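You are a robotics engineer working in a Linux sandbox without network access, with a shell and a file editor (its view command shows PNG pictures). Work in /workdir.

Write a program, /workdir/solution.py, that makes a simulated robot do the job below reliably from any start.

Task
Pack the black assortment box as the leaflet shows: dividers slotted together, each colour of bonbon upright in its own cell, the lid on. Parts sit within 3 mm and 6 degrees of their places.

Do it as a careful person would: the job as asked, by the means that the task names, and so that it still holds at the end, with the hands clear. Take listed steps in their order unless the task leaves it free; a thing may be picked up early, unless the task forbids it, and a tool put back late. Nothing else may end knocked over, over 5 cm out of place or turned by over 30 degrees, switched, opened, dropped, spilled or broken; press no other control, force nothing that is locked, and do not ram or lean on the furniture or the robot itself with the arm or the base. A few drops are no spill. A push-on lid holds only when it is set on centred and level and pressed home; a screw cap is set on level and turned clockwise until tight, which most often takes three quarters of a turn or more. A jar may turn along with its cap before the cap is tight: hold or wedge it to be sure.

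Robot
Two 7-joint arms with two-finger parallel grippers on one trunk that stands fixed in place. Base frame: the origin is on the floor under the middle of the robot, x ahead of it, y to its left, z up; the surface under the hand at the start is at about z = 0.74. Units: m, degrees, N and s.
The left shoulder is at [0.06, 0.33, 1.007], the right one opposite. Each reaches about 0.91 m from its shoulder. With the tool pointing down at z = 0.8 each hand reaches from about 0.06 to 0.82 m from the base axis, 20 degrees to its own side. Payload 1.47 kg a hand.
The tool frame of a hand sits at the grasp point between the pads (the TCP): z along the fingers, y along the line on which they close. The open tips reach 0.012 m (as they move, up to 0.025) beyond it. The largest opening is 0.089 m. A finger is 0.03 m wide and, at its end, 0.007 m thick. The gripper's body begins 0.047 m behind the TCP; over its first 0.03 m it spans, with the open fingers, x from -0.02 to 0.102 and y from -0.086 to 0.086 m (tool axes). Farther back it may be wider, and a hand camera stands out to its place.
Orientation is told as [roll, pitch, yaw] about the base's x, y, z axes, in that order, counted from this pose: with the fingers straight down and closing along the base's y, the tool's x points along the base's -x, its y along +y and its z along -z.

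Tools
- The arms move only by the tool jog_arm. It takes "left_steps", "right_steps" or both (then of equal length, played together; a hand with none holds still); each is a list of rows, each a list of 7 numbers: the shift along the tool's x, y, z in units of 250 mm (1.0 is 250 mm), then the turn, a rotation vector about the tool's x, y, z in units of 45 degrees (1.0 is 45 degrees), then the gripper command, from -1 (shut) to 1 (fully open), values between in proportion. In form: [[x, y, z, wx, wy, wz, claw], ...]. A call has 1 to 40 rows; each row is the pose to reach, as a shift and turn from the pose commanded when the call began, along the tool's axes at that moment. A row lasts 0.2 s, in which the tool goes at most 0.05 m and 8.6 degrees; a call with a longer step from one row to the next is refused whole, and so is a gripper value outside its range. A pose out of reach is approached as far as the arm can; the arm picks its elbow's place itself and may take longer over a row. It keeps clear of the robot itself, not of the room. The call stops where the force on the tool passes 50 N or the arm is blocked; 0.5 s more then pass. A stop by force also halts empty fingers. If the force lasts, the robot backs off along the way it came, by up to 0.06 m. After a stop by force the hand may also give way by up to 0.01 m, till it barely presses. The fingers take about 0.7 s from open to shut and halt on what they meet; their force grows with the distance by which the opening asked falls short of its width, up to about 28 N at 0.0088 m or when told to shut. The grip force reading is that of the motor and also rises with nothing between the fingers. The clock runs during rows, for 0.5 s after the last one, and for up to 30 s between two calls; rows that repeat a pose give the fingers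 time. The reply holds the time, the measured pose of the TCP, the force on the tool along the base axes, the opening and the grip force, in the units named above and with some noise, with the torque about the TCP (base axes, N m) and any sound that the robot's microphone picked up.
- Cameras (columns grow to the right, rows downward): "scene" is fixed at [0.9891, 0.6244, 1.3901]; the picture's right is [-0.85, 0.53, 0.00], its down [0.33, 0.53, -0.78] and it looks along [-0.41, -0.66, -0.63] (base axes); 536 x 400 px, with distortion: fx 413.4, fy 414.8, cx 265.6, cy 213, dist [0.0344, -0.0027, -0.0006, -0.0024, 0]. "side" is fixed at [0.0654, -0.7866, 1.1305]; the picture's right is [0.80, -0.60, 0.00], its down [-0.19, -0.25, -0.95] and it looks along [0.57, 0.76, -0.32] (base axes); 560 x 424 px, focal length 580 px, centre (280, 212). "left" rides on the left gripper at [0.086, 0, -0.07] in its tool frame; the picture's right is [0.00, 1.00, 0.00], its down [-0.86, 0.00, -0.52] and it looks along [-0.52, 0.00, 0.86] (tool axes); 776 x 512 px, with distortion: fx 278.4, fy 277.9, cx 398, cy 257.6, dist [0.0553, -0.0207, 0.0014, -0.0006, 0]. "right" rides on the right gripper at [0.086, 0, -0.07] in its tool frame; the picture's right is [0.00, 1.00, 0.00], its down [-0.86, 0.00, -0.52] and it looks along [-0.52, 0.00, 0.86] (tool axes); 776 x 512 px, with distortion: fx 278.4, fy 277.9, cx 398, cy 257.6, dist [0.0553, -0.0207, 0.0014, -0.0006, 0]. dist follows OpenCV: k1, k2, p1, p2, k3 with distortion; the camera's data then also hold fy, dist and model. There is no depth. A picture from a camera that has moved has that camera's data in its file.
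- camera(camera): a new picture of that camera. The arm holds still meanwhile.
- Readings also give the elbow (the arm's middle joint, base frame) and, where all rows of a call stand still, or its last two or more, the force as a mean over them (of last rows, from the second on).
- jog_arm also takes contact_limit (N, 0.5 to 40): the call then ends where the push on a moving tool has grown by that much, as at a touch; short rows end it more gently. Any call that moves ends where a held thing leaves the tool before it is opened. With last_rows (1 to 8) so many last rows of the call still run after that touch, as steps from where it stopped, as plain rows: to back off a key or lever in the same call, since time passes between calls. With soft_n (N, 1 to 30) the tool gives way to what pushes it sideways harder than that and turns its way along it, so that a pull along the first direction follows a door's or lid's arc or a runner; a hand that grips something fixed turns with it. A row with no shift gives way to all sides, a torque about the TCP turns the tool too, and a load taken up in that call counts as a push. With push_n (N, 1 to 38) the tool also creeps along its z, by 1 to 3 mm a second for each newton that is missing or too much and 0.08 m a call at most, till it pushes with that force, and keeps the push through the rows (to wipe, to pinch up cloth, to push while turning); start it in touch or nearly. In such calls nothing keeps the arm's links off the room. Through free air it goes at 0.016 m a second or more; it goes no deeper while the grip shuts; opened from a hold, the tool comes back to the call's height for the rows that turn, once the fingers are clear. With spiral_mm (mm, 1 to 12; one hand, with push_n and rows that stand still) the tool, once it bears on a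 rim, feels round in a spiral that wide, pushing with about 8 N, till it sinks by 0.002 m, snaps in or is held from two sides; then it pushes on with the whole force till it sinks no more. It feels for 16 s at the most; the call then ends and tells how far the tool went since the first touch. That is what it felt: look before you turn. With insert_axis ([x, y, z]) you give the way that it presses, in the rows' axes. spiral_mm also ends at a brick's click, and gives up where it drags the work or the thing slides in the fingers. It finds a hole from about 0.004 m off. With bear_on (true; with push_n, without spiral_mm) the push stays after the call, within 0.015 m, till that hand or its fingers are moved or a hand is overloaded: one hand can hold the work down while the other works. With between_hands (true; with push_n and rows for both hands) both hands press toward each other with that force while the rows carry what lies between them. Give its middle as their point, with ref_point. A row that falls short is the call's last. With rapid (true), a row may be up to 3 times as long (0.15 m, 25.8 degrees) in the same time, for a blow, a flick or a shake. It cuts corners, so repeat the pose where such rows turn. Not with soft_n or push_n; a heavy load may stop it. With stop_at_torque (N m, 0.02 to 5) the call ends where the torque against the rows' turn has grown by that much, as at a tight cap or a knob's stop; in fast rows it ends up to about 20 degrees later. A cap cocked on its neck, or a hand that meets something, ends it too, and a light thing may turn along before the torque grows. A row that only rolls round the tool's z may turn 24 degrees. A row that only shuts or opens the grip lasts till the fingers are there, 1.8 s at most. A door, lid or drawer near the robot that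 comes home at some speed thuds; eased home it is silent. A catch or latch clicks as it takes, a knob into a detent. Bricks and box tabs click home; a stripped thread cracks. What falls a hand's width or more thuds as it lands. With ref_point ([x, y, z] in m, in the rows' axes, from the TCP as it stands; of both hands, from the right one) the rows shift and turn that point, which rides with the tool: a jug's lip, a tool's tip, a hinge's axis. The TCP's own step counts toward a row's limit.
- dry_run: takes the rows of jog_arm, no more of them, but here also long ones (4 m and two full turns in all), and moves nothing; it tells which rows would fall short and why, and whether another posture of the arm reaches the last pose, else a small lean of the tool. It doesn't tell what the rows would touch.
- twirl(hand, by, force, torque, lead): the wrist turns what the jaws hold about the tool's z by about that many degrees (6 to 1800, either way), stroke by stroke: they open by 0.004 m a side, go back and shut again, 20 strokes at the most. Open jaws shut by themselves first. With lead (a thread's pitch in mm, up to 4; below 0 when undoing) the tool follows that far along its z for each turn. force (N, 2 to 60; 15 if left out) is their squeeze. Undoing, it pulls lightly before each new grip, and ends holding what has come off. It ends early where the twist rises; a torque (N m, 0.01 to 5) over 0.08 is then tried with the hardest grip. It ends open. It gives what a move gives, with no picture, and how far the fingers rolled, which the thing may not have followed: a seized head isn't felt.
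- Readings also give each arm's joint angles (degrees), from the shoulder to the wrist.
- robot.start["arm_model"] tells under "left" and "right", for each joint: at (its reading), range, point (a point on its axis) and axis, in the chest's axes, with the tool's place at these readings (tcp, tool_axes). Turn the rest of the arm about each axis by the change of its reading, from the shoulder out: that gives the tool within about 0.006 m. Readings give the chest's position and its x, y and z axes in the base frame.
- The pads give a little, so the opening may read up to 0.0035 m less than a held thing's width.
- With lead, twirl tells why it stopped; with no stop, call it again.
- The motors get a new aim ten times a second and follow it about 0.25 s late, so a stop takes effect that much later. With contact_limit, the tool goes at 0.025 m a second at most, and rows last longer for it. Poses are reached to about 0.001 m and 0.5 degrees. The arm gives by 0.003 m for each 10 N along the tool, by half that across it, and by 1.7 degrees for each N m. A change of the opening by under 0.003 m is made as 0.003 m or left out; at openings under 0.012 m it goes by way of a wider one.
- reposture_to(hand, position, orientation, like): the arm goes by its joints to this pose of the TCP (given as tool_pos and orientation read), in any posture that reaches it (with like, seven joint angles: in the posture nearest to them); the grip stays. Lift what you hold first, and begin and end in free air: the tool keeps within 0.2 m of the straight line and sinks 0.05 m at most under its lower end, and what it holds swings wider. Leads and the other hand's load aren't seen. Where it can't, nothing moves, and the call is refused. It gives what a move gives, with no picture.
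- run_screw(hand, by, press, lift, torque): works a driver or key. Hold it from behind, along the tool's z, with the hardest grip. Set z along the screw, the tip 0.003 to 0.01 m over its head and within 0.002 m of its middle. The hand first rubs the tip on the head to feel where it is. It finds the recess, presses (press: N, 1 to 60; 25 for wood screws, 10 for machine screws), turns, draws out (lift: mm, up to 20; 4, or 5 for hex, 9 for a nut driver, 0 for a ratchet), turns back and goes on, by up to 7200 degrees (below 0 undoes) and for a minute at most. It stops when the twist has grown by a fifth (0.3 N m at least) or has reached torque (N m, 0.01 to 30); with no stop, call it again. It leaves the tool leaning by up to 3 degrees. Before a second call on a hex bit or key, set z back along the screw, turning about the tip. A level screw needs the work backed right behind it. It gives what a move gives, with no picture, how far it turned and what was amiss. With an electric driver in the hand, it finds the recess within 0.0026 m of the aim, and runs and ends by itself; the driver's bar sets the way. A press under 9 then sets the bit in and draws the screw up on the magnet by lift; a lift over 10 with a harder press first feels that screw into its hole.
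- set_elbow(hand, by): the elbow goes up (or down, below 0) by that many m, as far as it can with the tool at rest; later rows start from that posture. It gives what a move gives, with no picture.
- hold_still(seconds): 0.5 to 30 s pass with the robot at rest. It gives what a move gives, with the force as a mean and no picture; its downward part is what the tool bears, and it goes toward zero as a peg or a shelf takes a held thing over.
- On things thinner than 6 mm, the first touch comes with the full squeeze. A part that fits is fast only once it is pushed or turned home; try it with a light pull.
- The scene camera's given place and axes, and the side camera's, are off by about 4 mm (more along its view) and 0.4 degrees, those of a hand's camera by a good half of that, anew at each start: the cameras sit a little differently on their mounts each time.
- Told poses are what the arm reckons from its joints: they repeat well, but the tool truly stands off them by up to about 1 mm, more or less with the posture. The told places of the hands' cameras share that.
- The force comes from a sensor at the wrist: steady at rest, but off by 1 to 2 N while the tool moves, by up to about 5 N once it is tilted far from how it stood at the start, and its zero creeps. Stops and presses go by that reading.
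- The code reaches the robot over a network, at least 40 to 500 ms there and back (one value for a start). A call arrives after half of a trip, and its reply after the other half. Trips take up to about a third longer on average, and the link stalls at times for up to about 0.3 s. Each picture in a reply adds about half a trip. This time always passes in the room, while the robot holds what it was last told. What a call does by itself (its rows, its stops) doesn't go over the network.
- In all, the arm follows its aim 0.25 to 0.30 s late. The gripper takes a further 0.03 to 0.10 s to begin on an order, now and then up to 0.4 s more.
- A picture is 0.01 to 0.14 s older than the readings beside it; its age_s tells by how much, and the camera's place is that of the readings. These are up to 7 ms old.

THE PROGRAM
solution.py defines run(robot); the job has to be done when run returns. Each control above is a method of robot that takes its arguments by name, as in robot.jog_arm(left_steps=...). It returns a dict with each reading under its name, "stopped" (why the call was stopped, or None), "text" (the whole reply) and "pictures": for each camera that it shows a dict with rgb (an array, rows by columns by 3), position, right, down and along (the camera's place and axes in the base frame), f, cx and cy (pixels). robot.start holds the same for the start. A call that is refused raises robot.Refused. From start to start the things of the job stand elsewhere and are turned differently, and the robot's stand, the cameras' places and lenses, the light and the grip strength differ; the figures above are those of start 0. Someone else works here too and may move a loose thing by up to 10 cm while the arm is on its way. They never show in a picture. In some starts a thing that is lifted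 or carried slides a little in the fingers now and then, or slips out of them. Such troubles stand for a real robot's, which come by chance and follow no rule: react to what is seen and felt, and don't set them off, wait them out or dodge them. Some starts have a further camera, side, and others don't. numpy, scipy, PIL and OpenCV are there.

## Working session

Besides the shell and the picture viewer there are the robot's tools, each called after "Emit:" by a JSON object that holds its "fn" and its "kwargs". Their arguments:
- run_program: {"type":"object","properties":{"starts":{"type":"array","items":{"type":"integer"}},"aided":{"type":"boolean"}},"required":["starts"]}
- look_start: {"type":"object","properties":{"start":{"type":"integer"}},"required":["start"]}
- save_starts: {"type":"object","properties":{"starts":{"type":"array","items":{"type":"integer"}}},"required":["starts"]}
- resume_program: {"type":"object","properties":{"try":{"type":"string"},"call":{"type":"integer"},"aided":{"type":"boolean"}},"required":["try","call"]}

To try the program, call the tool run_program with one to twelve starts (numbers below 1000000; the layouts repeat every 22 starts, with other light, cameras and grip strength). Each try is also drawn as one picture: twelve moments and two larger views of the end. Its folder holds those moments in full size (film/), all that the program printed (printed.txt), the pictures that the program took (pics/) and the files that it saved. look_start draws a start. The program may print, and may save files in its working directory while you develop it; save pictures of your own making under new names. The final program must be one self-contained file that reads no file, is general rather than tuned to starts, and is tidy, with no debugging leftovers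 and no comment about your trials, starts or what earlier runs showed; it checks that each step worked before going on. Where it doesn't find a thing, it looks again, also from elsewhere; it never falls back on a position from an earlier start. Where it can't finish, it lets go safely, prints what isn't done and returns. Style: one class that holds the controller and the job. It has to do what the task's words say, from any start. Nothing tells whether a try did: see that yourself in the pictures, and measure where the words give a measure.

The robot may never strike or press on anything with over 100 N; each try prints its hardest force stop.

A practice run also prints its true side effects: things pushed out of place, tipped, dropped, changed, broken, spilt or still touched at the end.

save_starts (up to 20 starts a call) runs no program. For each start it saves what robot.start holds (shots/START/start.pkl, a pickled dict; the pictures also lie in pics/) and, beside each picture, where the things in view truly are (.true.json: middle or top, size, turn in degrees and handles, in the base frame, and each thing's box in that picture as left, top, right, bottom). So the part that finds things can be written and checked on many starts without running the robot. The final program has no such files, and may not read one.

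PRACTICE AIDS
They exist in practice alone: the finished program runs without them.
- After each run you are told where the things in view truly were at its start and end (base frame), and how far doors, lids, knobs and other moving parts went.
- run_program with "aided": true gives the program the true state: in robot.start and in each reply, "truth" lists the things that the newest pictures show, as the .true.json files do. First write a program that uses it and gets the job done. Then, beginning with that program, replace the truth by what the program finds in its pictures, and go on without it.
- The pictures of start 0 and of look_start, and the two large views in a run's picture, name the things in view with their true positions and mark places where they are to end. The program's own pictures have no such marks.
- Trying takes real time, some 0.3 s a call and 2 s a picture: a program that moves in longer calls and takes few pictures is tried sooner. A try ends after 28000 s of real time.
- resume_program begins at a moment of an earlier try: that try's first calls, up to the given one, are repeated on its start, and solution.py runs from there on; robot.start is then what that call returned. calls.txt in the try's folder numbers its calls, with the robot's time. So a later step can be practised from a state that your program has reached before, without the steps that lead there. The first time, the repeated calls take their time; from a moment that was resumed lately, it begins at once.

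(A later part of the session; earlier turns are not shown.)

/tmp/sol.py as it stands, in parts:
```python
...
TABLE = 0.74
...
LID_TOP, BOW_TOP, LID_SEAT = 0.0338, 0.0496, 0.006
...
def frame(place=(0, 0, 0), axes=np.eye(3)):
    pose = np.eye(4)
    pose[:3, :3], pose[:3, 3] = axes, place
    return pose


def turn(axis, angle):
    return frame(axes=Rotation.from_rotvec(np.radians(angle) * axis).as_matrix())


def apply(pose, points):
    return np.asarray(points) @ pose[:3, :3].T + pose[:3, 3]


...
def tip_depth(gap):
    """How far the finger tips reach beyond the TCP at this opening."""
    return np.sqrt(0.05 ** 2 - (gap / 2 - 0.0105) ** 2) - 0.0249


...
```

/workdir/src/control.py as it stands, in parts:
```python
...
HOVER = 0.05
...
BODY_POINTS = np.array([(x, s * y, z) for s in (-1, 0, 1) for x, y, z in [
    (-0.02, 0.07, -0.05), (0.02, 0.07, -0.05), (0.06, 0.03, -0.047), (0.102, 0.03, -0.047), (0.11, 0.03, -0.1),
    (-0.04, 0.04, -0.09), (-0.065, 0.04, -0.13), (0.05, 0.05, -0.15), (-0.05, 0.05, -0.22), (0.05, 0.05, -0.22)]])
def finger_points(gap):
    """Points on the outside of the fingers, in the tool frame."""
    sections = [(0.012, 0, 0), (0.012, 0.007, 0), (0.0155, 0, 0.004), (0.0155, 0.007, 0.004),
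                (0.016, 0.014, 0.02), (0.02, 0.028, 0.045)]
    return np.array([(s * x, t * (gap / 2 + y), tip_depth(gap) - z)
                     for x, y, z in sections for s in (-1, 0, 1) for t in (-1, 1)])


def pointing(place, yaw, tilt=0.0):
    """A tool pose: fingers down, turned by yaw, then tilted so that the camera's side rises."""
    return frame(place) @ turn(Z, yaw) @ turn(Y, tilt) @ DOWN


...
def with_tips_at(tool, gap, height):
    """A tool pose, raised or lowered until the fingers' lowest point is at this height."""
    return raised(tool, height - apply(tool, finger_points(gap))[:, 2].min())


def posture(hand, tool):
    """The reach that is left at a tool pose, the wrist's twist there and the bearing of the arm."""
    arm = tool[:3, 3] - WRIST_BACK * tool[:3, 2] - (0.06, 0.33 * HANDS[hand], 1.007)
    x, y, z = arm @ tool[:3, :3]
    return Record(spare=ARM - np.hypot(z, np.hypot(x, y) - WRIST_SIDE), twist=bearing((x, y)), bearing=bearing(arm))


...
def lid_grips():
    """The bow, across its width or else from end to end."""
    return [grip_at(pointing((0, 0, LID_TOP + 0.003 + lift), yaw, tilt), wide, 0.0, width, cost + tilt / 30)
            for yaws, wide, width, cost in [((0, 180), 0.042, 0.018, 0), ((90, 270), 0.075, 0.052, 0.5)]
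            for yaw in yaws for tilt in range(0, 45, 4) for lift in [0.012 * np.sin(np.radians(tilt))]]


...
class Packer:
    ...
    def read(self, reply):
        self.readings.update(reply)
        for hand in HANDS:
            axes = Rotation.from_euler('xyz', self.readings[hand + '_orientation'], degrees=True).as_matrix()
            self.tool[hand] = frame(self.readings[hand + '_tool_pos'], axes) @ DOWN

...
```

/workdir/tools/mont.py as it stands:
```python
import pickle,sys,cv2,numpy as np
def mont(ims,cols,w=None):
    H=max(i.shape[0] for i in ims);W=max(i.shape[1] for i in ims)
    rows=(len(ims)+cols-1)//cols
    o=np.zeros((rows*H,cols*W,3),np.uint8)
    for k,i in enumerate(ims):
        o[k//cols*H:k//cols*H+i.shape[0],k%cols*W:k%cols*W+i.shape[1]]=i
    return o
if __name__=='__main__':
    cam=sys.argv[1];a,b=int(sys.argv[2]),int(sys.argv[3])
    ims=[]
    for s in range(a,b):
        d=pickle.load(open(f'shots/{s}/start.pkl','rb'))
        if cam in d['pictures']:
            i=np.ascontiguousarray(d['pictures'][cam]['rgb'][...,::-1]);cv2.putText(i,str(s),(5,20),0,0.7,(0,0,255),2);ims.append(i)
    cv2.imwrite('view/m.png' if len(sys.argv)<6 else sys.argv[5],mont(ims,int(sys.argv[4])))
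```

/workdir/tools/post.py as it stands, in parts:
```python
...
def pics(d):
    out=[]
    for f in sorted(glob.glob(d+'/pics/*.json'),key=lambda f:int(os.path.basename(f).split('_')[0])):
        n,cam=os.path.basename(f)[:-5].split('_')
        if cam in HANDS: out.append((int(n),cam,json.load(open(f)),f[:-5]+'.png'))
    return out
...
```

Emit:
{"fn": "run_program", "kwargs": {"starts": [123,124,125,126,127,128,129,130,131,132,133,134]}}

```text
start 123: the program ran to its end; ended at 403 s after 188 calls; force stops 0; side effects: none; picture: runs/047_start123/film.png
truly, at the start (base frame, m): long divider middle [0.651, 0.268, 0.755], turned -71.0 degrees; short divider middle [0.575, 0.242, 0.755], turned -71.0 degrees; short divider middle [0.613, 0.255, 0.755], turned -71.0 degrees; lemon bonbon middle [0.702, 0.123, 0.753], turned 107.0 degrees; espresso bonbon middle [0.465, 0.092, 0.753], turned 144.0 degrees; cherry bonbon middle [0.382, -0.331, 0.753], turned -137.0 degrees; apricot bonbon middle [0.572, -0.302, 0.761], turned 76.0 degrees; coconut bonbon middle [0.458, 0.007, 0.753], turned -92.0 degrees; lime bonbon middle [0.717, -0.075, 0.753], turned -135.0 degrees; clear gift lid middle [0.819, 0.223, 0.766], turned 89.0 degrees; divider holder middle [0.613, 0.255, 0.746], turned -71.0 degrees; rose bonbon middle [0.582, -0.218, 0.761], turned -97.0 degrees; assortment box middle [0.603, 0.01, 0.751], turned -90.0 degrees; marble slab middle [0.61, -0.249, 0.744], turned -97.0 degrees; blueberry bonbon middle [0.637, -0.279, 0.761], turned -97.0 degrees
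truly, at the end (base frame, m): long divider middle [0.604, 0.009, 0.757], turned -90.0 degrees; short divider middle [0.605, 0.03, 0.757], turned 0.0 degrees; short divider middle [0.605, -0.013, 0.757], turned 0.0 degrees; lemon bonbon middle [0.625, -0.033, 0.759], turned -38.0 degrees; espresso bonbon middle [0.582, -0.033, 0.759], turned 59.0 degrees; cherry bonbon middle [0.624, 0.051, 0.759], turned -172.0 degrees; apricot bonbon middle [0.584, 0.01, 0.759], turned -138.0 degrees; coconut bonbon middle [0.583, 0.05, 0.759], turned 63.0 degrees; lime bonbon middle [0.625, 0.009, 0.759], turned -136.0 degrees; clear gift lid middle [0.605, 0.009, 0.772], turned 90.0 degrees; blueberry bonbon middle [0.637, -0.279, 0.761], turned -97.0 degrees; rose bonbon middle [0.582, -0.218, 0.761], turned -97.0 degrees; divider holder middle [0.616, 0.256, 0.746], turned -71.0 degrees; marble slab middle [0.61, -0.249, 0.744], turned -97.0 degrees

start 124: the program ran to its end; ended at 274 s after 159 calls; force stops 0; side effects: none; picture: runs/047_start124/film.png
truly, at the start (base frame, m): long divider middle [0.594, 0.203, 0.755], turned -84.0 degrees; short divider middle [0.515, 0.194, 0.755], turned -84.0 degrees; short divider middle [0.554, 0.198, 0.755], turned -84.0 degrees; lemon bonbon middle [0.457, 0.077, 0.753], turned -11.0 degrees; espresso bonbon middle [0.723, -0.216, 0.753], turned 3.0 degrees; cherry bonbon middle [0.48, -0.35, 0.753], turned 24.0 degrees; apricot bonbon middle [0.54, -0.371, 0.761], turned 7.0 degrees; coconut bonbon middle [0.461, -0.065, 0.753], turned -123.0 degrees; lime bonbon middle [0.452, -0.01, 0.753], turned 119.0 degrees; clear gift lid middle [0.786, 0.178, 0.766], turned 4.0 degrees; rose bonbon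 middle [0.552, -0.258, 0.761], turned -90.0 degrees; divider holder middle [0.554, 0.198, 0.746], turned -84.0 degrees; marble slab middle [0.583, -0.285, 0.744], turned -90.0 degrees; blueberry bonbon middle [0.614, -0.312, 0.761], turned -90.0 degrees; assortment box middle [0.603, -0.04, 0.751], turned -90.0 degrees
truly, at the end (base frame, m): long divider middle [0.604, -0.041, 0.757], turned -90.0 degrees; short divider middle [0.604, -0.062, 0.757], turned 0.0 degrees; short divider middle [0.604, -0.02, 0.757], turned 0.0 degrees; lemon bonbon middle [0.624, -0.084, 0.759], turned -12.0 degrees; espresso bonbon middle [0.583, -0.082, 0.759], turned 2.0 degrees; cherry bonbon middle [0.625, 0.001, 0.759], turned 169.0 degrees; apricot bonbon middle [0.583, -0.041, 0.759], turned -178.0 degrees; coconut bonbon middle [0.582, 0.002, 0.759], turned -121.0 degrees; lime bonbon middle [0.625, -0.041, 0.759], turned -27.0 degrees; clear gift lid middle [0.605, -0.042, 0.772], turned -90.0 degrees; rose bonbon middle [0.552, -0.258, 0.761], turned -90.0 degrees; blueberry bonbon middle [0.614, -0.312, 0.761], turned -90.0 degrees; marble slab middle [0.583, -0.285, 0.744], turned -90.0 degrees; divider holder middle [0.555, 0.198, 0.746], turned -84.0 degrees

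start 125: the program ran to its end; ended at 541 s after 236 calls; force stops 0; side effects: none; picture: runs/047_start125/film.png
truly, at the start (base frame, m): long divider middle [0.685, 0.196, 0.755], turned -97.0 degrees; short divider middle [0.606, 0.206, 0.755], turned -97.0 degrees; short divider middle [0.645, 0.201, 0.755], turned -97.0 degrees; lemon bonbon middle [0.545, -0.326, 0.753], turned -24.0 degrees; espresso bonbon middle [0.534, -0.038, 0.753], turned 66.0 degrees; cherry bonbon middle [0.639, -0.184, 0.761], turned 98.0 degrees; apricot bonbon middle [0.537, 0.088, 0.753], turned -147.0 degrees; coconut bonbon middle [0.743, -0.147, 0.753], turned 119.0 degrees; lime bonbon middle [0.738, -0.242, 0.753], turned -64.0 degrees; clear gift lid middle [0.863, 0.163, 0.766], turned -101.0 degrees; divider holder middle [0.645, 0.201, 0.746], turned -97.0 degrees; rose bonbon middle [0.602, -0.258, 0.761], turned -90.0 degrees; marble slab middle [0.633, -0.285, 0.744], turned -90.0 degrees; blueberry bonbon middle [0.664, -0.312, 0.761], turned -90.0 degrees; assortment box middle [0.653, -0.04, 0.751], turned -90.0 degrees
truly, at the end (base frame, m): long divider middle [0.654, -0.041, 0.757], turned -90.0 degrees; short divider middle [0.654, -0.02, 0.757], turned 0.0 degrees; short divider middle [0.654, -0.062, 0.757], turned 0.0 degrees; lemon bonbon middle [0.674, -0.083, 0.759], turned -89.0 degrees; espresso bonbon middle [0.633, -0.083, 0.759], turned -58.0 degrees; cherry bonbon middle [0.674, 0.001, 0.759], turned 35.0 degrees; apricot bonbon middle [0.633, -0.041, 0.759], turned 6.0 degrees; coconut bonbon middle [0.634, 0.002, 0.759], turned 94.0 degrees; lime bonbon middle [0.676, -0.04, 0.759], turned 81.0 degrees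; clear gift lid middle [0.957, 0.179, 0.766], turned -101.0 degrees; rose bonbon middle [0.602, -0.258, 0.761], turned -90.0 degrees; marble slab middle [0.633, -0.285, 0.744], turned -90.0 degrees; blueberry bonbon middle [0.664, -0.312, 0.761], turned -90.0 degrees; divider holder middle [0.644, 0.201, 0.746], turned -97.0 degrees
Stopped: the lid could not be gripped. Not done: lid.

start 126: the program ran to its end; ended at 333 s after 185 calls; force stops 0; side effects: none; picture: runs/047_start126/film.png
truly, at the start (base frame, m): long divider middle [0.572, 0.136, 0.755], turned -92.0 degrees; short divider middle [0.492, 0.138, 0.755], turned -92.0 degrees; short divider middle [0.532, 0.137, 0.755], turned -92.0 degrees; lemon bonbon middle [0.54, -0.026, 0.753], turned -80.0 degrees; espresso bonbon middle [0.658, -0.126, 0.753], turned 18.0 degrees; cherry bonbon middle [0.668, -0.187, 0.753], turned -24.0 degrees; apricot bonbon middle [0.786, -0.078, 0.753], turned 138.0 degrees; coconut bonbon middle [0.634, 0.116, 0.753], turned -128.0 degrees; lime bonbon middle [0.588, -0.179, 0.761], turned -97.0 degrees; clear gift lid middle [0.742, 0.198, 0.766], turned -99.0 degrees; rose bonbon middle [0.497, -0.209, 0.761], turned -115.0 degrees; blueberry bonbon middle [0.531, -0.284, 0.761], turned -115.0 degrees; divider holder middle [0.532, 0.137, 0.746], turned -92.0 degrees; marble slab middle [0.514, -0.247, 0.744], turned -115.0 degrees; assortment box middle [0.653, 0.01, 0.751], turned -90.0 degrees
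truly, at the end (base frame, m): long divider middle [0.652, 0.008, 0.757], turned -90.0 degrees; short divider middle [0.652, -0.012, 0.757], turned 0.0 degrees; short divider middle [0.652, 0.03, 0.757], turned 0.0 degrees; lemon bonbon middle [0.673, -0.033, 0.759], turned -147.0 degrees; espresso bonbon middle [0.632, -0.034, 0.759], turned -159.0 degrees; cherry bonbon middle [0.673, 0.051, 0.759], turned 12.0 degrees; apricot bonbon middle [0.631, 0.009, 0.759], turned 144.0 degrees; coconut bonbon middle [0.631, 0.05, 0.759], turned 17.0 degrees; lime bonbon middle [0.673, 0.009, 0.759], turned -39.0 degrees; clear gift lid middle [0.652, 0.008, 0.772], turned -90.0 degrees; blueberry bonbon middle [0.531, -0.284, 0.761], turned -115.0 degrees; marble slab middle [0.514, -0.247, 0.744], turned -115.0 degrees; rose bonbon middle [0.497, -0.209, 0.761], turned -115.0 degrees; divider holder middle [0.529, 0.136, 0.746], turned -92.0 degrees

start 127: the program ran to its end; ended at 402 s after 216 calls; force stops 0; side effects: none; picture: runs/047_start127/film.png
truly, at the start (base frame, m): long divider middle [0.678, 0.231, 0.755], turned -111.0 degrees; short divider middle [0.603, 0.259, 0.755], turned -111.0 degrees; short divider middle [0.641, 0.245, 0.755], turned -111.0 degrees; lemon bonbon middle [0.49, -0.171, 0.753], turned 57.0 degrees; espresso bonbon middle [0.733, -0.066, 0.753], turned -43.0 degrees; cherry bonbon middle [0.592, -0.306, 0.761], turned 110.0 degrees; apricot bonbon middle [0.491, 0.014, 0.753], turned -74.0 degrees; coconut bonbon middle [0.438, -0.354, 0.753], turned 87.0 degrees; lime bonbon middle [0.745, -0.247, 0.753], turned -49.0 degrees; clear gift lid middle [0.878, 0.231, 0.766], turned 90.0 degrees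; rose bonbon middle [0.602, -0.174, 0.761], turned -91.0 degrees; marble slab middle [0.633, -0.202, 0.744], turned -91.0 degrees; blueberry bonbon middle [0.663, -0.229, 0.761], turned -91.0 degrees; divider holder middle [0.641, 0.245, 0.746], turned -111.0 degrees; assortment box middle [0.653, 0.06, 0.751], turned -90.0 degrees
truly, at the end (base frame, m): long divider middle [0.654, 0.059, 0.757], turned 90.0 degrees; short divider middle [0.654, 0.08, 0.757], turned 0.0 degrees; short divider middle [0.654, 0.038, 0.757], turned 180.0 degrees; lemon bonbon middle [0.674, 0.016, 0.759], turned -173.0 degrees; espresso bonbon middle [0.632, 0.018, 0.759], turned -73.0 degrees; cherry bonbon middle [0.675, 0.102, 0.759], turned 84.0 degrees; apricot bonbon middle [0.633, 0.059, 0.759], turned -133.0 degrees; coconut bonbon middle [0.633, 0.101, 0.759], turned 149.0 degrees; lime bonbon middle [0.675, 0.059, 0.759], turned -69.0 degrees; clear gift lid middle [0.655, 0.059, 0.772], turned 90.0 degrees; divider holder middle [0.639, 0.246, 0.746], turned -111.0 degrees; rose bonbon middle [0.602, -0.174, 0.761], turned -91.0 degrees; blueberry bonbon middle [0.663, -0.229, 0.761], turned -91.0 degrees; marble slab middle [0.633, -0.202, 0.744], turned -91.0 degrees

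start 128: the program ran to its end; ended at 347 s after 177 calls; force stops 0; side effects: none; picture: runs/047_start128/film.png
truly, at the start (base frame, m): long divider middle [0.646, 0.198, 0.755], turned -113.0 degrees; short divider middle [0.572, 0.228, 0.755], turned -113.0 degrees; short divider middle [0.609, 0.213, 0.755], turned -113.0 degrees; lemon bonbon middle [0.523, 0.0, 0.753], turned -166.0 degrees; espresso bonbon middle [0.633, -0.147, 0.753], turned -94.0 degrees; cherry bonbon middle [0.53, -0.078, 0.753], turned 1.0 degrees; apricot bonbon middle [0.476, 0.065, 0.753], turned 2.0 degrees; coconut bonbon middle [0.385, -0.326, 0.753], turned -5.0 degrees; lime bonbon middle [0.491, -0.227, 0.753], turned -87.0 degrees; clear gift lid middle [0.828, 0.205, 0.766], turned -29.0 degrees; rose bonbon middle [0.602, -0.258, 0.761], turned -90.0 degrees; divider holder middle [0.609, 0.213, 0.746], turned -113.0 degrees; assortment box middle [0.653, -0.04, 0.751], turned -90.0 degrees; marble slab middle [0.633, -0.285, 0.744], turned -90.0 degrees; blueberry bonbon middle [0.664, -0.312, 0.761], turned -90.0 degrees
truly, at the end (base frame, m): long divider middle [0.654, -0.04, 0.757], turned 90.0 degrees; short divider middle [0.654, -0.062, 0.757], turned 180.0 degrees; short divider middle [0.654, -0.02, 0.757], turned -180.0 degrees; lemon bonbon middle [0.674, -0.083, 0.759], turned -79.0 degrees; espresso bonbon middle [0.632, -0.083, 0.759], turned 173.0 degrees; cherry bonbon middle [0.675, 0.001, 0.759], turned 93.0 degrees; apricot bonbon middle [0.632, -0.041, 0.759], turned 87.0 degrees; coconut bonbon middle [0.633, 0.001, 0.759], turned 78.0 degrees; lime bonbon middle [0.675, -0.042, 0.759], turned -25.0 degrees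; clear gift lid middle [0.654, -0.042, 0.772], turned -90.0 degrees; rose bonbon middle [0.602, -0.258, 0.761], turned -90.0 degrees; marble slab middle [0.633, -0.285, 0.744], turned -90.0 degrees; blueberry bonbon middle [0.664, -0.312, 0.761], turned -90.0 degrees; divider holder middle [0.609, 0.213, 0.746], turned -113.0 degrees

start 129: the program ran to its end; ended at 323 s after 170 calls; force stops 0; side effects: none; picture: runs/047_start129/film.png
truly, at the start (base frame, m): long divider middle [0.705, 0.258, 0.755], turned -98.0 degrees; short divider middle [0.625, 0.269, 0.755], turned -98.0 degrees; short divider middle [0.665, 0.264, 0.755], turned -98.0 degrees; lemon bonbon middle [0.706, -0.088, 0.753], turned -163.0 degrees; espresso bonbon middle [0.465, -0.111, 0.753], turned -48.0 degrees; cherry bonbon middle [0.406, -0.212, 0.753], turned -84.0 degrees; apricot bonbon middle [0.553, 0.173, 0.753], turned -139.0 degrees; coconut bonbon middle [0.502, 0.023, 0.753], turned 126.0 degrees; lime bonbon middle [0.711, -0.228, 0.753], turned -11.0 degrees; clear gift lid middle [0.852, 0.257, 0.766], turned -103.0 degrees; divider holder middle [0.665, 0.264, 0.746], turned -98.0 degrees; rose bonbon middle [0.552, -0.208, 0.761], turned -90.0 degrees; assortment box middle [0.603, 0.01, 0.751], turned -90.0 degrees; marble slab middle [0.583, -0.235, 0.744], turned -90.0 degrees; blueberry bonbon middle [0.614, -0.262, 0.761], turned -90.0 degrees
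truly, at the end (base frame, m): long divider middle [0.604, 0.009, 0.757], turned -90.0 degrees; short divider middle [0.604, 0.03, 0.757], turned 0.0 degrees; short divider middle [0.604, -0.012, 0.757], turned 180.0 degrees; lemon bonbon middle [0.625, -0.033, 0.759], turned 107.0 degrees; espresso bonbon middle [0.582, -0.032, 0.759], turned -44.0 degrees; cherry bonbon middle [0.626, 0.051, 0.759], turned 0.0 degrees; apricot bonbon middle [0.584, 0.01, 0.759], turned -77.0 degrees; coconut bonbon middle [0.583, 0.051, 0.759], turned -86.0 degrees; lime bonbon middle [0.626, 0.01, 0.759], turned -13.0 degrees; clear gift lid middle [0.605, 0.009, 0.772], turned -90.0 degrees; rose bonbon middle [0.552, -0.208, 0.761], turned -90.0 degrees; blueberry bonbon middle [0.614, -0.262, 0.761], turned -90.0 degrees; marble slab middle [0.583, -0.235, 0.744], turned -90.0 degrees; divider holder middle [0.665, 0.264, 0.746], turned -98.0 degrees

start 130: the program ran to its end; ended at 334 s after 158 calls; force stops 0; side effects: none; picture: runs/047_start130/film.png
truly, at the start (base frame, m): long divider middle [0.611, 0.249, 0.755], turned -75.0 degrees; short divider middle [0.533, 0.228, 0.755], turned -75.0 degrees; short divider middle [0.572, 0.238, 0.755], turned -75.0 degrees; lemon bonbon middle [0.386, -0.067, 0.753], turned 70.0 degrees; espresso bonbon middle [0.507, 0.071, 0.753], turned -145.0 degrees; cherry bonbon middle [0.412, 0.012, 0.753], turned -96.0 degrees; apricot bonbon middle [0.466, -0.236, 0.753], turned 167.0 degrees; coconut bonbon middle [0.656, -0.39, 0.753], turned 145.0 degrees; lime bonbon middle [0.679, -0.208, 0.753], turned -166.0 degrees; clear gift lid middle [0.757, 0.143, 0.766], turned -100.0 degrees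; rose bonbon middle [0.552, -0.208, 0.761], turned -90.0 degrees; marble slab middle [0.583, -0.235, 0.744], turned -90.0 degrees; divider holder middle [0.572, 0.238, 0.746], turned -75.0 degrees; blueberry bonbon middle [0.614, -0.262, 0.761], turned -90.0 degrees; assortment box middle [0.603, 0.01, 0.751], turned -90.0 degrees; leaflet middle [0.83, -0.191, 0.873], turned -94.0 degrees
truly, at the end (base frame, m): long divider middle [0.604, 0.009, 0.757], turned -90.0 degrees; short divider middle [0.604, 0.03, 0.757], turned 0.0 degrees; short divider middle [0.604, -0.013, 0.757], turned 0.0 degrees; lemon bonbon middle [0.625, -0.034, 0.759], turned -133.0 degrees; espresso bonbon middle [0.583, -0.033, 0.759], turned -81.0 degrees; cherry bonbon middle [0.625, 0.05, 0.759], turned 54.0 degrees; apricot bonbon middle [0.583, 0.008, 0.759], turned -129.0 degrees; coconut bonbon middle [0.583, 0.051, 0.759], turned -124.0 degrees; lime bonbon middle [0.625, 0.009, 0.759], turned -12.0 degrees; clear gift lid middle [0.604, 0.008, 0.772], turned -90.0 degrees; divider holder middle [0.569, 0.238, 0.746], turned -76.0 degrees; rose bonbon middle [0.552, -0.208, 0.761], turned -90.0 degrees; blueberry bonbon middle [0.614, -0.262, 0.761], turned -90.0 degrees; marble slab middle [0.583, -0.235, 0.744], turned -90.0 degrees

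start 131: the program ran to its end; ended at 382 s after 199 calls; force stops 0; side effects: none; picture: runs/047_start131/film.png
truly, at the start (base frame, m): long divider middle [0.585, 0.163, 0.755], turned -64.0 degrees; short divider middle [0.513, 0.127, 0.755], turned -64.0 degrees; short divider middle [0.549, 0.145, 0.755], turned -64.0 degrees; lemon bonbon middle [0.798, -0.366, 0.753], turned 33.0 degrees; espresso bonbon middle [0.69, -0.164, 0.757], turned 113.0 degrees; cherry bonbon middle [0.737, -0.382, 0.753], turned -131.0 degrees; apricot bonbon middle [0.44, -0.159, 0.753], turned -164.0 degrees; coconut bonbon middle [0.503, -0.308, 0.753], turned -156.0 degrees; lime bonbon middle [0.497, -0.092, 0.753], turned 48.0 degrees; clear gift lid middle [0.823, 0.305, 0.766], turned 128.0 degrees; divider holder middle [0.549, 0.145, 0.746], turned -64.0 degrees; rose bonbon middle [0.602, -0.258, 0.761], turned -90.0 degrees; marble slab middle [0.633, -0.285, 0.744], turned -90.0 degrees; blueberry bonbon middle [0.664, -0.312, 0.761], turned -90.0 degrees; assortment box middle [0.653, -0.04, 0.751], turned -90.0 degrees
truly, at the end (base frame, m): long divider middle [0.654, -0.041, 0.757], turned -90.0 degrees; short divider middle [0.654, -0.02, 0.757], turned 0.0 degrees; short divider middle [0.654, -0.062, 0.757], turned 0.0 degrees; lemon bonbon middle [0.675, -0.084, 0.759], turned 58.0 degrees; espresso bonbon middle [0.632, -0.083, 0.759], turned 23.0 degrees; cherry bonbon middle [0.675, 0.001, 0.759], turned -99.0 degrees; apricot bonbon middle [0.634, -0.041, 0.759], turned -160.0 degrees; coconut bonbon middle [0.633, 0.002, 0.759], turned -126.0 degrees; lime bonbon middle [0.674, -0.041, 0.759], turned -160.0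 degrees; clear gift lid middle [0.655, -0.042, 0.772], turned 90.0 degrees; rose bonbon middle [0.602, -0.258, 0.761], turned -90.0 degrees; marble slab middle [0.633, -0.285, 0.744], turned -90.0 degrees; blueberry bonbon middle [0.664, -0.312, 0.761], turned -90.0 degrees; divider holder middle [0.551, 0.145, 0.746], turned -63.0 degrees

start 132: the program ran to its end; ended at 322 s after 171 calls; force stops 0; side effects: none; picture: runs/047_start132/film.png
truly, at the start (base frame, m): long divider middle [0.636, 0.201, 0.755], turned -92.0 degrees; short divider middle [0.556, 0.204, 0.755], turned -92.0 degrees; short divider middle [0.596, 0.202, 0.755], turned -92.0 degrees; lemon bonbon middle [0.432, 0.042, 0.753], turned 23.0 degrees; espresso bonbon middle [0.607, -0.443, 0.753], turned -84.0 degrees; cherry bonbon middle [0.786, -0.134, 0.753], turned -52.0 degrees; apricot bonbon middle [0.546, -0.053, 0.753], turned -141.0 degrees; coconut bonbon middle [0.462, -0.385, 0.753], turned -57.0 degrees; lime bonbon middle [0.524, -0.296, 0.761], turned -30.0 degrees; clear gift lid middle [0.745, 0.262, 0.766], turned -100.0 degrees; rose bonbon middle [0.538, -0.226, 0.761], turned -85.0 degrees; marble slab middle [0.572, -0.25, 0.744], turned -85.0 degrees; blueberry bonbon middle [0.605, -0.274, 0.761], turned -85.0 degrees; divider holder middle [0.596, 0.202, 0.746], turned -92.0 degrees; assortment box middle [0.653, -0.04, 0.751], turned -90.0 degrees
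truly, at the end (base frame, m): long divider middle [0.654, -0.041, 0.757], turned -90.0 degrees; short divider middle [0.655, -0.062, 0.757], turned -180.0 degrees; short divider middle [0.654, -0.02, 0.757], turned 0.0 degrees; lemon bonbon middle [0.675, -0.082, 0.759], turned 176.0 degrees; espresso bonbon middle [0.632, -0.084, 0.759], turned 72.0 degrees; cherry bonbon middle [0.675, 0.002, 0.759], turned -53.0 degrees; apricot bonbon middle [0.634, -0.042, 0.759], turned 7.0 degrees; coconut bonbon middle [0.633, 0.002, 0.759], turned -30.0 degrees; lime bonbon middle [0.675, -0.041, 0.759], turned 118.0 degrees; clear gift lid middle [0.654, -0.042, 0.772], turned 90.0 degrees; rose bonbon middle [0.538, -0.226, 0.761], turned -85.0 degrees; blueberry bonbon middle [0.605, -0.274, 0.761], turned -85.0 degrees; marble slab middle [0.572, -0.25, 0.744], turned -85.0 degrees; divider holder middle [0.596, 0.202, 0.746], turned -92.0 degrees

start 133: the program ran to its end; ended at 409 s after 193 calls; force stops 0; side effects: none; picture: runs/047_start133/film.png
truly, at the start (base frame, m): long divider middle [0.687, 0.258, 0.755], turned -103.0 degrees; short divider middle [0.609, 0.275, 0.755], turned -103.0 degrees; short divider middle [0.648, 0.267, 0.755], turned -103.0 degrees; lemon bonbon middle [0.506, 0.022, 0.753], turned 22.0 degrees; espresso bonbon middle [0.644, -0.179, 0.761], turned 162.0 degrees; cherry bonbon middle [0.451, -0.099, 0.753], turned 120.0 degrees; apricot bonbon middle [0.761, -0.155, 0.753], turned -21.0 degrees; coconut bonbon middle [0.758, 0.052, 0.753], turned -107.0 degrees; lime bonbon middle [0.607, -0.287, 0.761], turned -103.0 degrees; clear gift lid middle [0.835, 0.293, 0.766], turned -64.0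 degrees; divider holder middle [0.648, 0.267, 0.746], turned -103.0 degrees; assortment box middle [0.653, 0.06, 0.751], turned -90.0 degrees; rose bonbon middle [0.596, -0.189, 0.761], turned -86.0 degrees; marble slab middle [0.629, -0.214, 0.744], turned -86.0 degrees; blueberry bonbon middle [0.661, -0.239, 0.761], turned -86.0 degrees
truly, at the end (base frame, m): long divider middle [0.654, 0.06, 0.757], turned 90.0 degrees; short divider middle [0.654, 0.081, 0.757], turned 180.0 degrees; short divider middle [0.654, 0.039, 0.757], turned 180.0 degrees; lemon bonbon middle [0.676, 0.017, 0.759], turned 175.0 degrees; espresso bonbon middle [0.632, 0.018, 0.759], turned -136.0 degrees; cherry bonbon middle [0.675, 0.101, 0.759], turned -26.0 degrees; apricot bonbon middle [0.634, 0.059, 0.759], turned -21.0 degrees; coconut bonbon middle [0.632, 0.101, 0.759], turned -105.0 degrees; lime bonbon middle [0.675, 0.06, 0.759], turned -164.0 degrees; clear gift lid middle [0.655, 0.059, 0.772], turned -90.0 degrees; divider holder middle [0.648, 0.267, 0.746], turned -103.0 degrees; rose bonbon middle [0.596, -0.189, 0.761], turned -86.0 degrees; blueberry bonbon middle [0.661, -0.239, 0.761], turned -86.0 degrees; marble slab middle [0.629, -0.214, 0.744], turned -86.0 degrees

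start 134: the program ran to its end; ended at 386 s after 193 calls; force stops 0; side effects: none; picture: runs/047_start134/film.png
truly, at the start (base frame, m): long divider middle [0.637, 0.268, 0.755], turned -75.0 degrees; short divider middle [0.559, 0.247, 0.755], turned -75.0 degrees; short divider middle [0.598, 0.258, 0.755], turned -75.0 degrees; lemon bonbon middle [0.471, -0.175, 0.753], turned 144.0 degrees; espresso bonbon middle [0.415, 0.019, 0.753], turned -165.0 degrees; cherry bonbon middle [0.677, -0.39, 0.753], turned -46.0 degrees; apricot bonbon middle [0.69, -0.147, 0.761], turned -61.0 degrees; coconut bonbon middle [0.768, 0.077, 0.753], turned 175.0 degrees; lime bonbon middle [0.739, -0.332, 0.753], turned -60.0 degrees; clear gift lid middle [0.822, 0.342, 0.766], turned -113.0 degrees; rose bonbon middle [0.607, -0.177, 0.761], turned -89.0 degrees; marble slab middle [0.638, -0.203, 0.744], turned -89.0 degrees; blueberry bonbon middle [0.669, -0.23, 0.761], turned -89.0 degrees; divider holder middle [0.598, 0.258, 0.746], turned -75.0 degrees; assortment box middle [0.653, 0.06, 0.751], turned -90.0 degrees
truly, at the end (base frame, m): long divider middle [0.654, 0.058, 0.757], turned -90.0 degrees; short divider middle [0.654, 0.08, 0.757], turned 0.0 degrees; short divider middle [0.655, 0.038, 0.757], turned 0.0 degrees; lemon bonbon middle [0.675, 0.016, 0.759], turned -65.0 degrees; espresso bonbon middle [0.632, 0.017, 0.759], turned -71.0 degrees; cherry bonbon middle [0.676, 0.1, 0.759], turned 12.0 degrees; apricot bonbon middle [0.634, 0.06, 0.759], turned -148.0 degrees; coconut bonbon middle [0.632, 0.1, 0.759], turned 145.0 degrees; lime bonbon middle [0.675, 0.059, 0.759], turned -29.0 degrees; clear gift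 lid middle [0.655, 0.058, 0.772], turned -90.0 degrees; divider holder middle [0.598, 0.257, 0.746], turned -75.0 degrees; rose bonbon middle [0.607, -0.177, 0.761], turned -89.0 degrees; blueberry bonbon middle [0.669, -0.23, 0.761], turned -89.0 degrees; marble slab middle [0.638, -0.203, 0.744], turned -89.0 degrees
```

View /workdir/runs/047_start125/film.png

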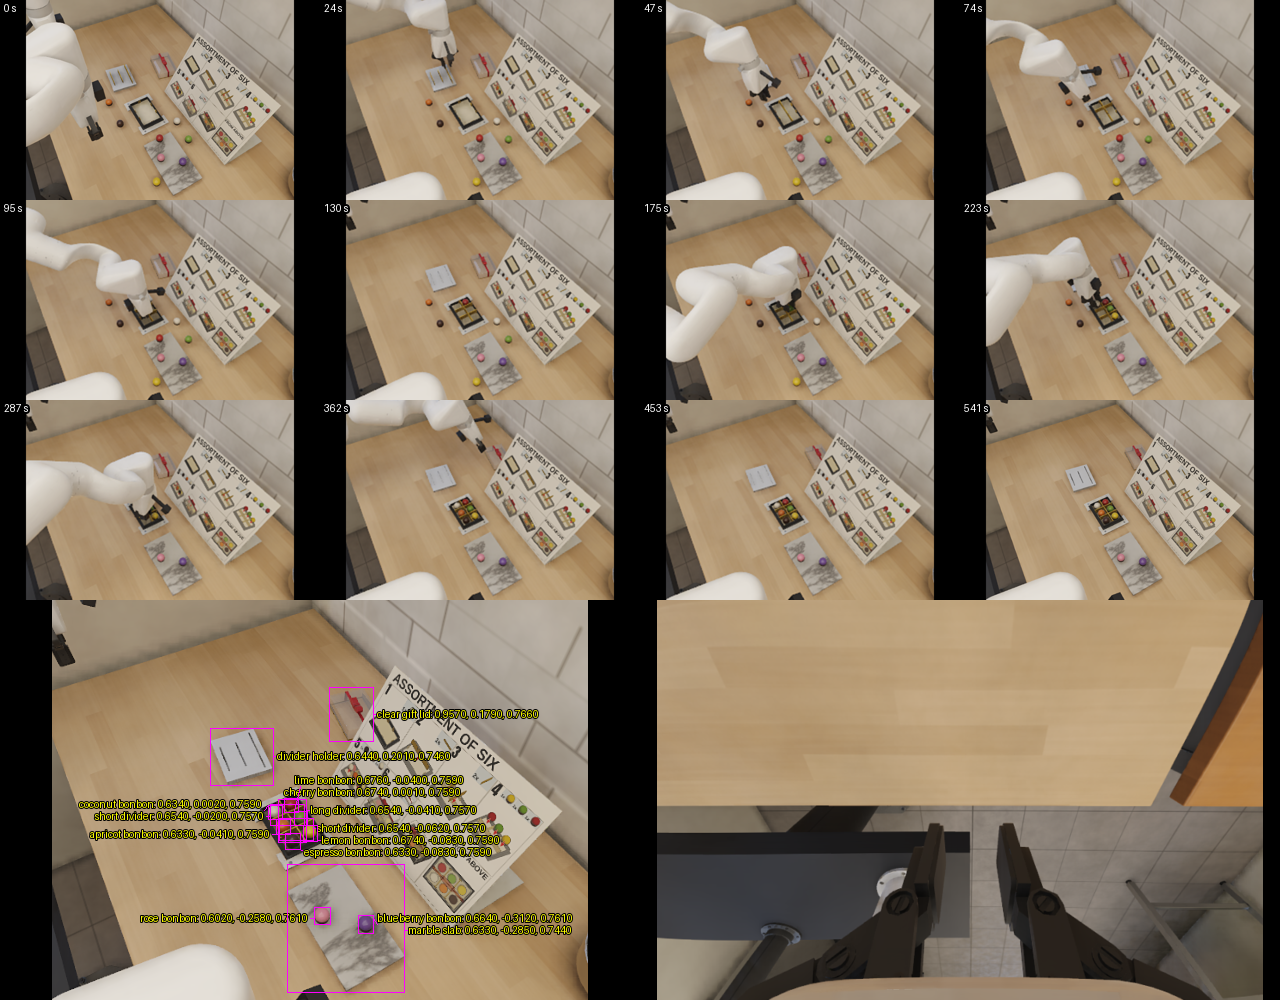

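```bash
cd /workdir && cat > /tmp/a.py <<'E'
import sys;sys.argv=['x']
exec(open('/workdir/tools/post.py').read().split("if __name__")[0])
P=pics('/workdir/runs/047_start125')
for p in P[-45:]: print(p[0],p[1],p[2]['position'],np.round(p[2]['along'],2))
E
python3 /tmp/a.py; tail -90 runs/047_start125/calls.txt | tr '\n' ';'
```

```text
144 left [0.5394, 0.002, 0.8445] [-0.    0.52 -0.85]
147 left [0.6748, 0.0353, 0.887] [-0.26 -0.45 -0.86]
154 left [0.6332, -0.0389, 0.921] [-0.28 -0.   -0.96]
158 right [0.5812, 0.0308, 0.898] [-0.26 -0.45 -0.85]
160 right [0.5764, 0.0359, 0.8463] [-0.26 -0.45 -0.85]
165 right [0.6756, -0.1558, 0.8868] [-0.26  0.45 -0.86]
170 right [0.6317, -0.0824, 0.92] [-0.24  0.14 -0.96]
174 left [0.655, -0.0388, 0.9209] [-0.24  0.14 -0.96]
176 left [0.8607, 0.1656, 0.9519] [ 0.02 -0.01 -1.  ]
181 left [0.8281, 0.128, 0.969] [-0.28 -0.   -0.96]
183 left [0.898, 0.1981, 0.9703] [-0.11  0.   -0.99]
186 left [0.8287, 0.1282, 0.9699] [-0.28  0.   -0.96]
188 left [0.8979, 0.1995, 0.9699] [-0.11 -0.   -0.99]
192 left [0.8288, 0.1287, 0.9694] [-0.28  0.   -0.96]
194 left [0.8989, 0.1996, 0.9704] [-0.11 -0.   -0.99]
197 left [0.8283, 0.1287, 0.9706] [-0.28 -0.   -0.96]
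200 left [0.8984, 0.1989, 0.9697] [-0.11  0.   -0.99]
203 left [0.8289, 0.1291, 0.9702] [-0.28 -0.01 -0.96]
205 left [0.8985, 0.199, 0.9701] [-0.11  0.   -0.99]
209 left [0.8285, 0.1292, 0.9707] [-0.28 -0.   -0.96]
211 left [0.8989, 0.1997, 0.9699] [-0.11 -0.   -0.99]
214 left [0.8292, 0.1291, 0.9699] [-0.28 -0.   -0.96]
216 left [0.8989, 0.1998, 0.9711] [-0.11 -0.   -0.99]
220 left [0.8293, 0.1292, 0.9705] [-0.28 -0.   -0.96]
222 left [0.899, 0.1991, 0.9703] [-0.11 -0.   -0.99]
225 left [0.829, 0.1288, 0.9708] [-0.28 -0.   -0.96]
227 left [0.8981, 0.1993, 0.9713] [-0.11  0.   -0.99]
231 left [0.829, 0.1295, 0.9704] [-0.28 -0.   -0.96]
233 left [0.8987, 0.1992, 0.971] [-0.11  0.   -0.99]
236 left [0.8291, 0.1296, 0.9705] [-0.28  0.   -0.96]
238 left [0.8986, 0.1993, 0.9709] [-0.11  0.   -0.99]
243 left [0.8263, 0.1275, 0.972] [-0.28 -0.01 -0.96]
245 left [0.8976, 0.1981, 0.9713] [-0.11 -0.01 -0.99]
248 left [0.8285, 0.1289, 0.9706] [-0.28 -0.01 -0.96]
250 left [0.8982, 0.1988, 0.9709] [-0.11  0.   -0.99]
254 left [0.8288, 0.1293, 0.9704] [-0.28 -0.   -0.96]
256 left [0.8981, 0.1998, 0.9707] [-0.1   0.   -0.99]
259 left [0.8292, 0.1293, 0.9697] [-0.28  0.   -0.96]
261 left [0.8986, 0.1999, 0.9703] [-0.11 -0.   -0.99]
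265 left [0.8286, 0.1294, 0.9702] [-0.28  0.   -0.96]
267 left [0.8986, 0.1997, 0.9703] [-0.11 -0.   -0.99]
270 left [0.8288, 0.1292, 0.9707] [-0.28 -0.   -0.96]
272 left [0.8993, 0.1986, 0.9704] [-0.11  0.   -0.99]
275 left [0.8286, 0.1282, 0.9705] [-0.28  0.   -0.96]
278 left [0.898, 0.1987, 0.971] [-0.11  0.   -0.99]
147 322.1 s camera;148 324.5 s jog_arm;149 324.7 s camera;150 329.8 s jog_arm;151 334.1 s jog_arm;152 334.4 s camera;153 336.9 s jog_arm;154 337.2 s camera;155 342.2 s jog_arm;156 346.5 s jog_arm;157 346.8 s camera;158 349.2 s jog_arm;159 349.5 s camera;160 354.5 s jog_arm;161 358.9 s jog_arm;162 359.2 s camera;163 361.6 s jog_arm;164 361.8 s camera;165 367.0 s jog_arm;166 371.2 s jog_arm;167 371.5 s camera;168 373.9 s jog_arm;169 374.1 s camera;170 379.2 s jog_arm;171 383.4 s jog_arm;172 383.8 s camera;173 386.2 s jog_arm;174 386.5 s camera;175 391.6 s jog_arm;176 395.8 s jog_arm;177 396.0 s camera;178 398.4 s jog_arm;179 398.7 s camera;180 403.7 s jog_arm;181 408.0 s jog_arm;182 408.2 s camera;183 410.6 s jog_arm;184 410.9 s camera;185 416.1 s jog_arm;186 420.3 s jog_arm;187 420.6 s camera;188 423.0 s jog_arm;189 423.2 s camera;190 428.3 s jog_arm;191 432.6 s jog_arm;192 432.9 s camera;193 435.3 s jog_arm;194 435.6 s camera;195 440.7 s jog_arm;196 444.9 s jog_arm;197 445.2 s camera;198 447.6 s jog_arm;199 447.9 s camera;200 452.9 s jog_arm;201 454.8 s reposture_to;202 459.1 s jog_arm;203 459.3 s camera;204 461.7 s jog_arm;205 462.0 s camera;206 467.1 s jog_arm;207 471.3 s jog_arm;208 471.6 s camera;209 474.0 s jog_arm;210 474.3 s camera;211 479.4 s jog_arm;212 483.6 s jog_arm;213 483.8 s camera;214 486.2 s jog_arm;215 486.4 s camera;216 491.6 s jog_arm;217 495.8 s jog_arm;218 496.0 s camera;219 498.4 s jog_arm;220 498.8 s camera;221 503.8 s jog_arm;222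 508.0 s jog_arm;223 508.3 s camera;224 510.7 s jog_arm;225 511.0 s camera;226 516.1 s jog_arm;227 520.3 s jog_arm;228 520.6 s camera;229 523.0 s jog_arm;230 523.3 s camera;231 528.4 s jog_arm;232 532.6 s jog_arm;233 532.9 s camera;234 535.3 s jog_arm;235 535.5 s camera;236 540.6 s jog_arm;
```

```bash
cd /workdir && cat > /tmp/a.py <<'E'
exec(open('/workdir/tools/rv.py').read())
lid=frame((0.957,0.179,0.74))@turn(Z,-101)
print('best spare of bow grips',max(posture('left',lid@g.pose).spare for g in lid_grips()))
for tilt in range(20,85,5):
    best=None
    for r in np.arange(0.7,1.0,0.001):
        t=pointing((0.06+r,0.33,TABLE+LID_TOP),180,tilt)@frame(-tip_depth(0)*Z)
        t=with_tips_at(t,0,TABLE+LID_TOP)
        fp=apply(t,finger_points(0));low=fp[fp[:,2].argmin()]
        if posture('left',t).spare>0.003: best=(round(low[0]-0.06,3),round(apply(t,BODY_POINTS)[:,2].min()-TABLE,3),round(t[0,2],2))
    b2=None
    for r in np.arange(0.7,1.0,0.001):
        g=pointing((0.06+r,0.33,TABLE+LID_TOP+0.003+0.012*np.sin(np.radians(tilt))),180,tilt)@frame(-tip_depth(0.018)*Z)
        if min(posture('left',g).spare,posture('left',g@frame(-HOVER*Z)).spare)>0.003: b2=round(r,3)
    print(tilt,'touch point reach, body height',best,'bow reach',b2)
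E
python3 /tmp/a.py; sed -n 136,150p runs/047_start125/calls.txt
```

```text
best spare of bow grips -0.02374935051646032
20 touch point reach, body height (np.float64(0.798), np.float64(0.101), np.float64(0.34)) bow reach 0.81
25 touch point reach, body height (np.float64(0.818), np.float64(0.097), np.float64(0.42)) bow reach 0.829
30 touch point reach, body height (np.float64(0.836), np.float64(0.094), np.float64(0.5)) bow reach 0.847
35 touch point reach, body height (np.float64(0.851), np.float64(0.09), np.float64(0.57)) bow reach 0.862
40 touch point reach, body height (np.float64(0.865), np.float64(0.085), np.float64(0.64)) bow reach 0.875
45 touch point reach, body height (np.float64(0.877), np.float64(0.08), np.float64(0.71)) bow reach 0.886
50 touch point reach, body height (np.float64(0.88), np.float64(0.075), np.float64(0.77)) bow reach 0.894
55 touch point reach, body height (np.float64(0.886), np.float64(0.07), np.float64(0.82)) bow reach 0.899
60 touch point reach, body height (np.float64(0.889), np.float64(0.065), np.float64(0.87)) bow reach 0.901
65 touch point reach, body height (np.float64(0.889), np.float64(0.052), np.float64(0.91)) bow reach 0.9
70 touch point reach, body height (np.float64(0.886), np.float64(0.039), np.float64(0.94)) bow reach 0.896
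75 touch point reach, body height (np.float64(0.879), np.float64(0.025), np.float64(0.97)) bow reach 0.889
80 touch point reach, body height (np.float64(0.885), np.float64(0.011), np.float64(0.98)) bow reach 0.893
136 292.7 s jog_arm
137 295.5 s jog_arm
138 295.8 s camera
139 300.0 s jog_arm
140 304.6 s jog_arm
141 304.8 s camera
142 308.8 s jog_arm
143 309.0 s camera
144 313.8 s jog_arm
145 317.6 s reposture_to
146 321.9 s jog_arm
147 322.1 s camera
148 324.5 s jog_arm
149 324.7 s camera
150 329.8 s jog_arm
```

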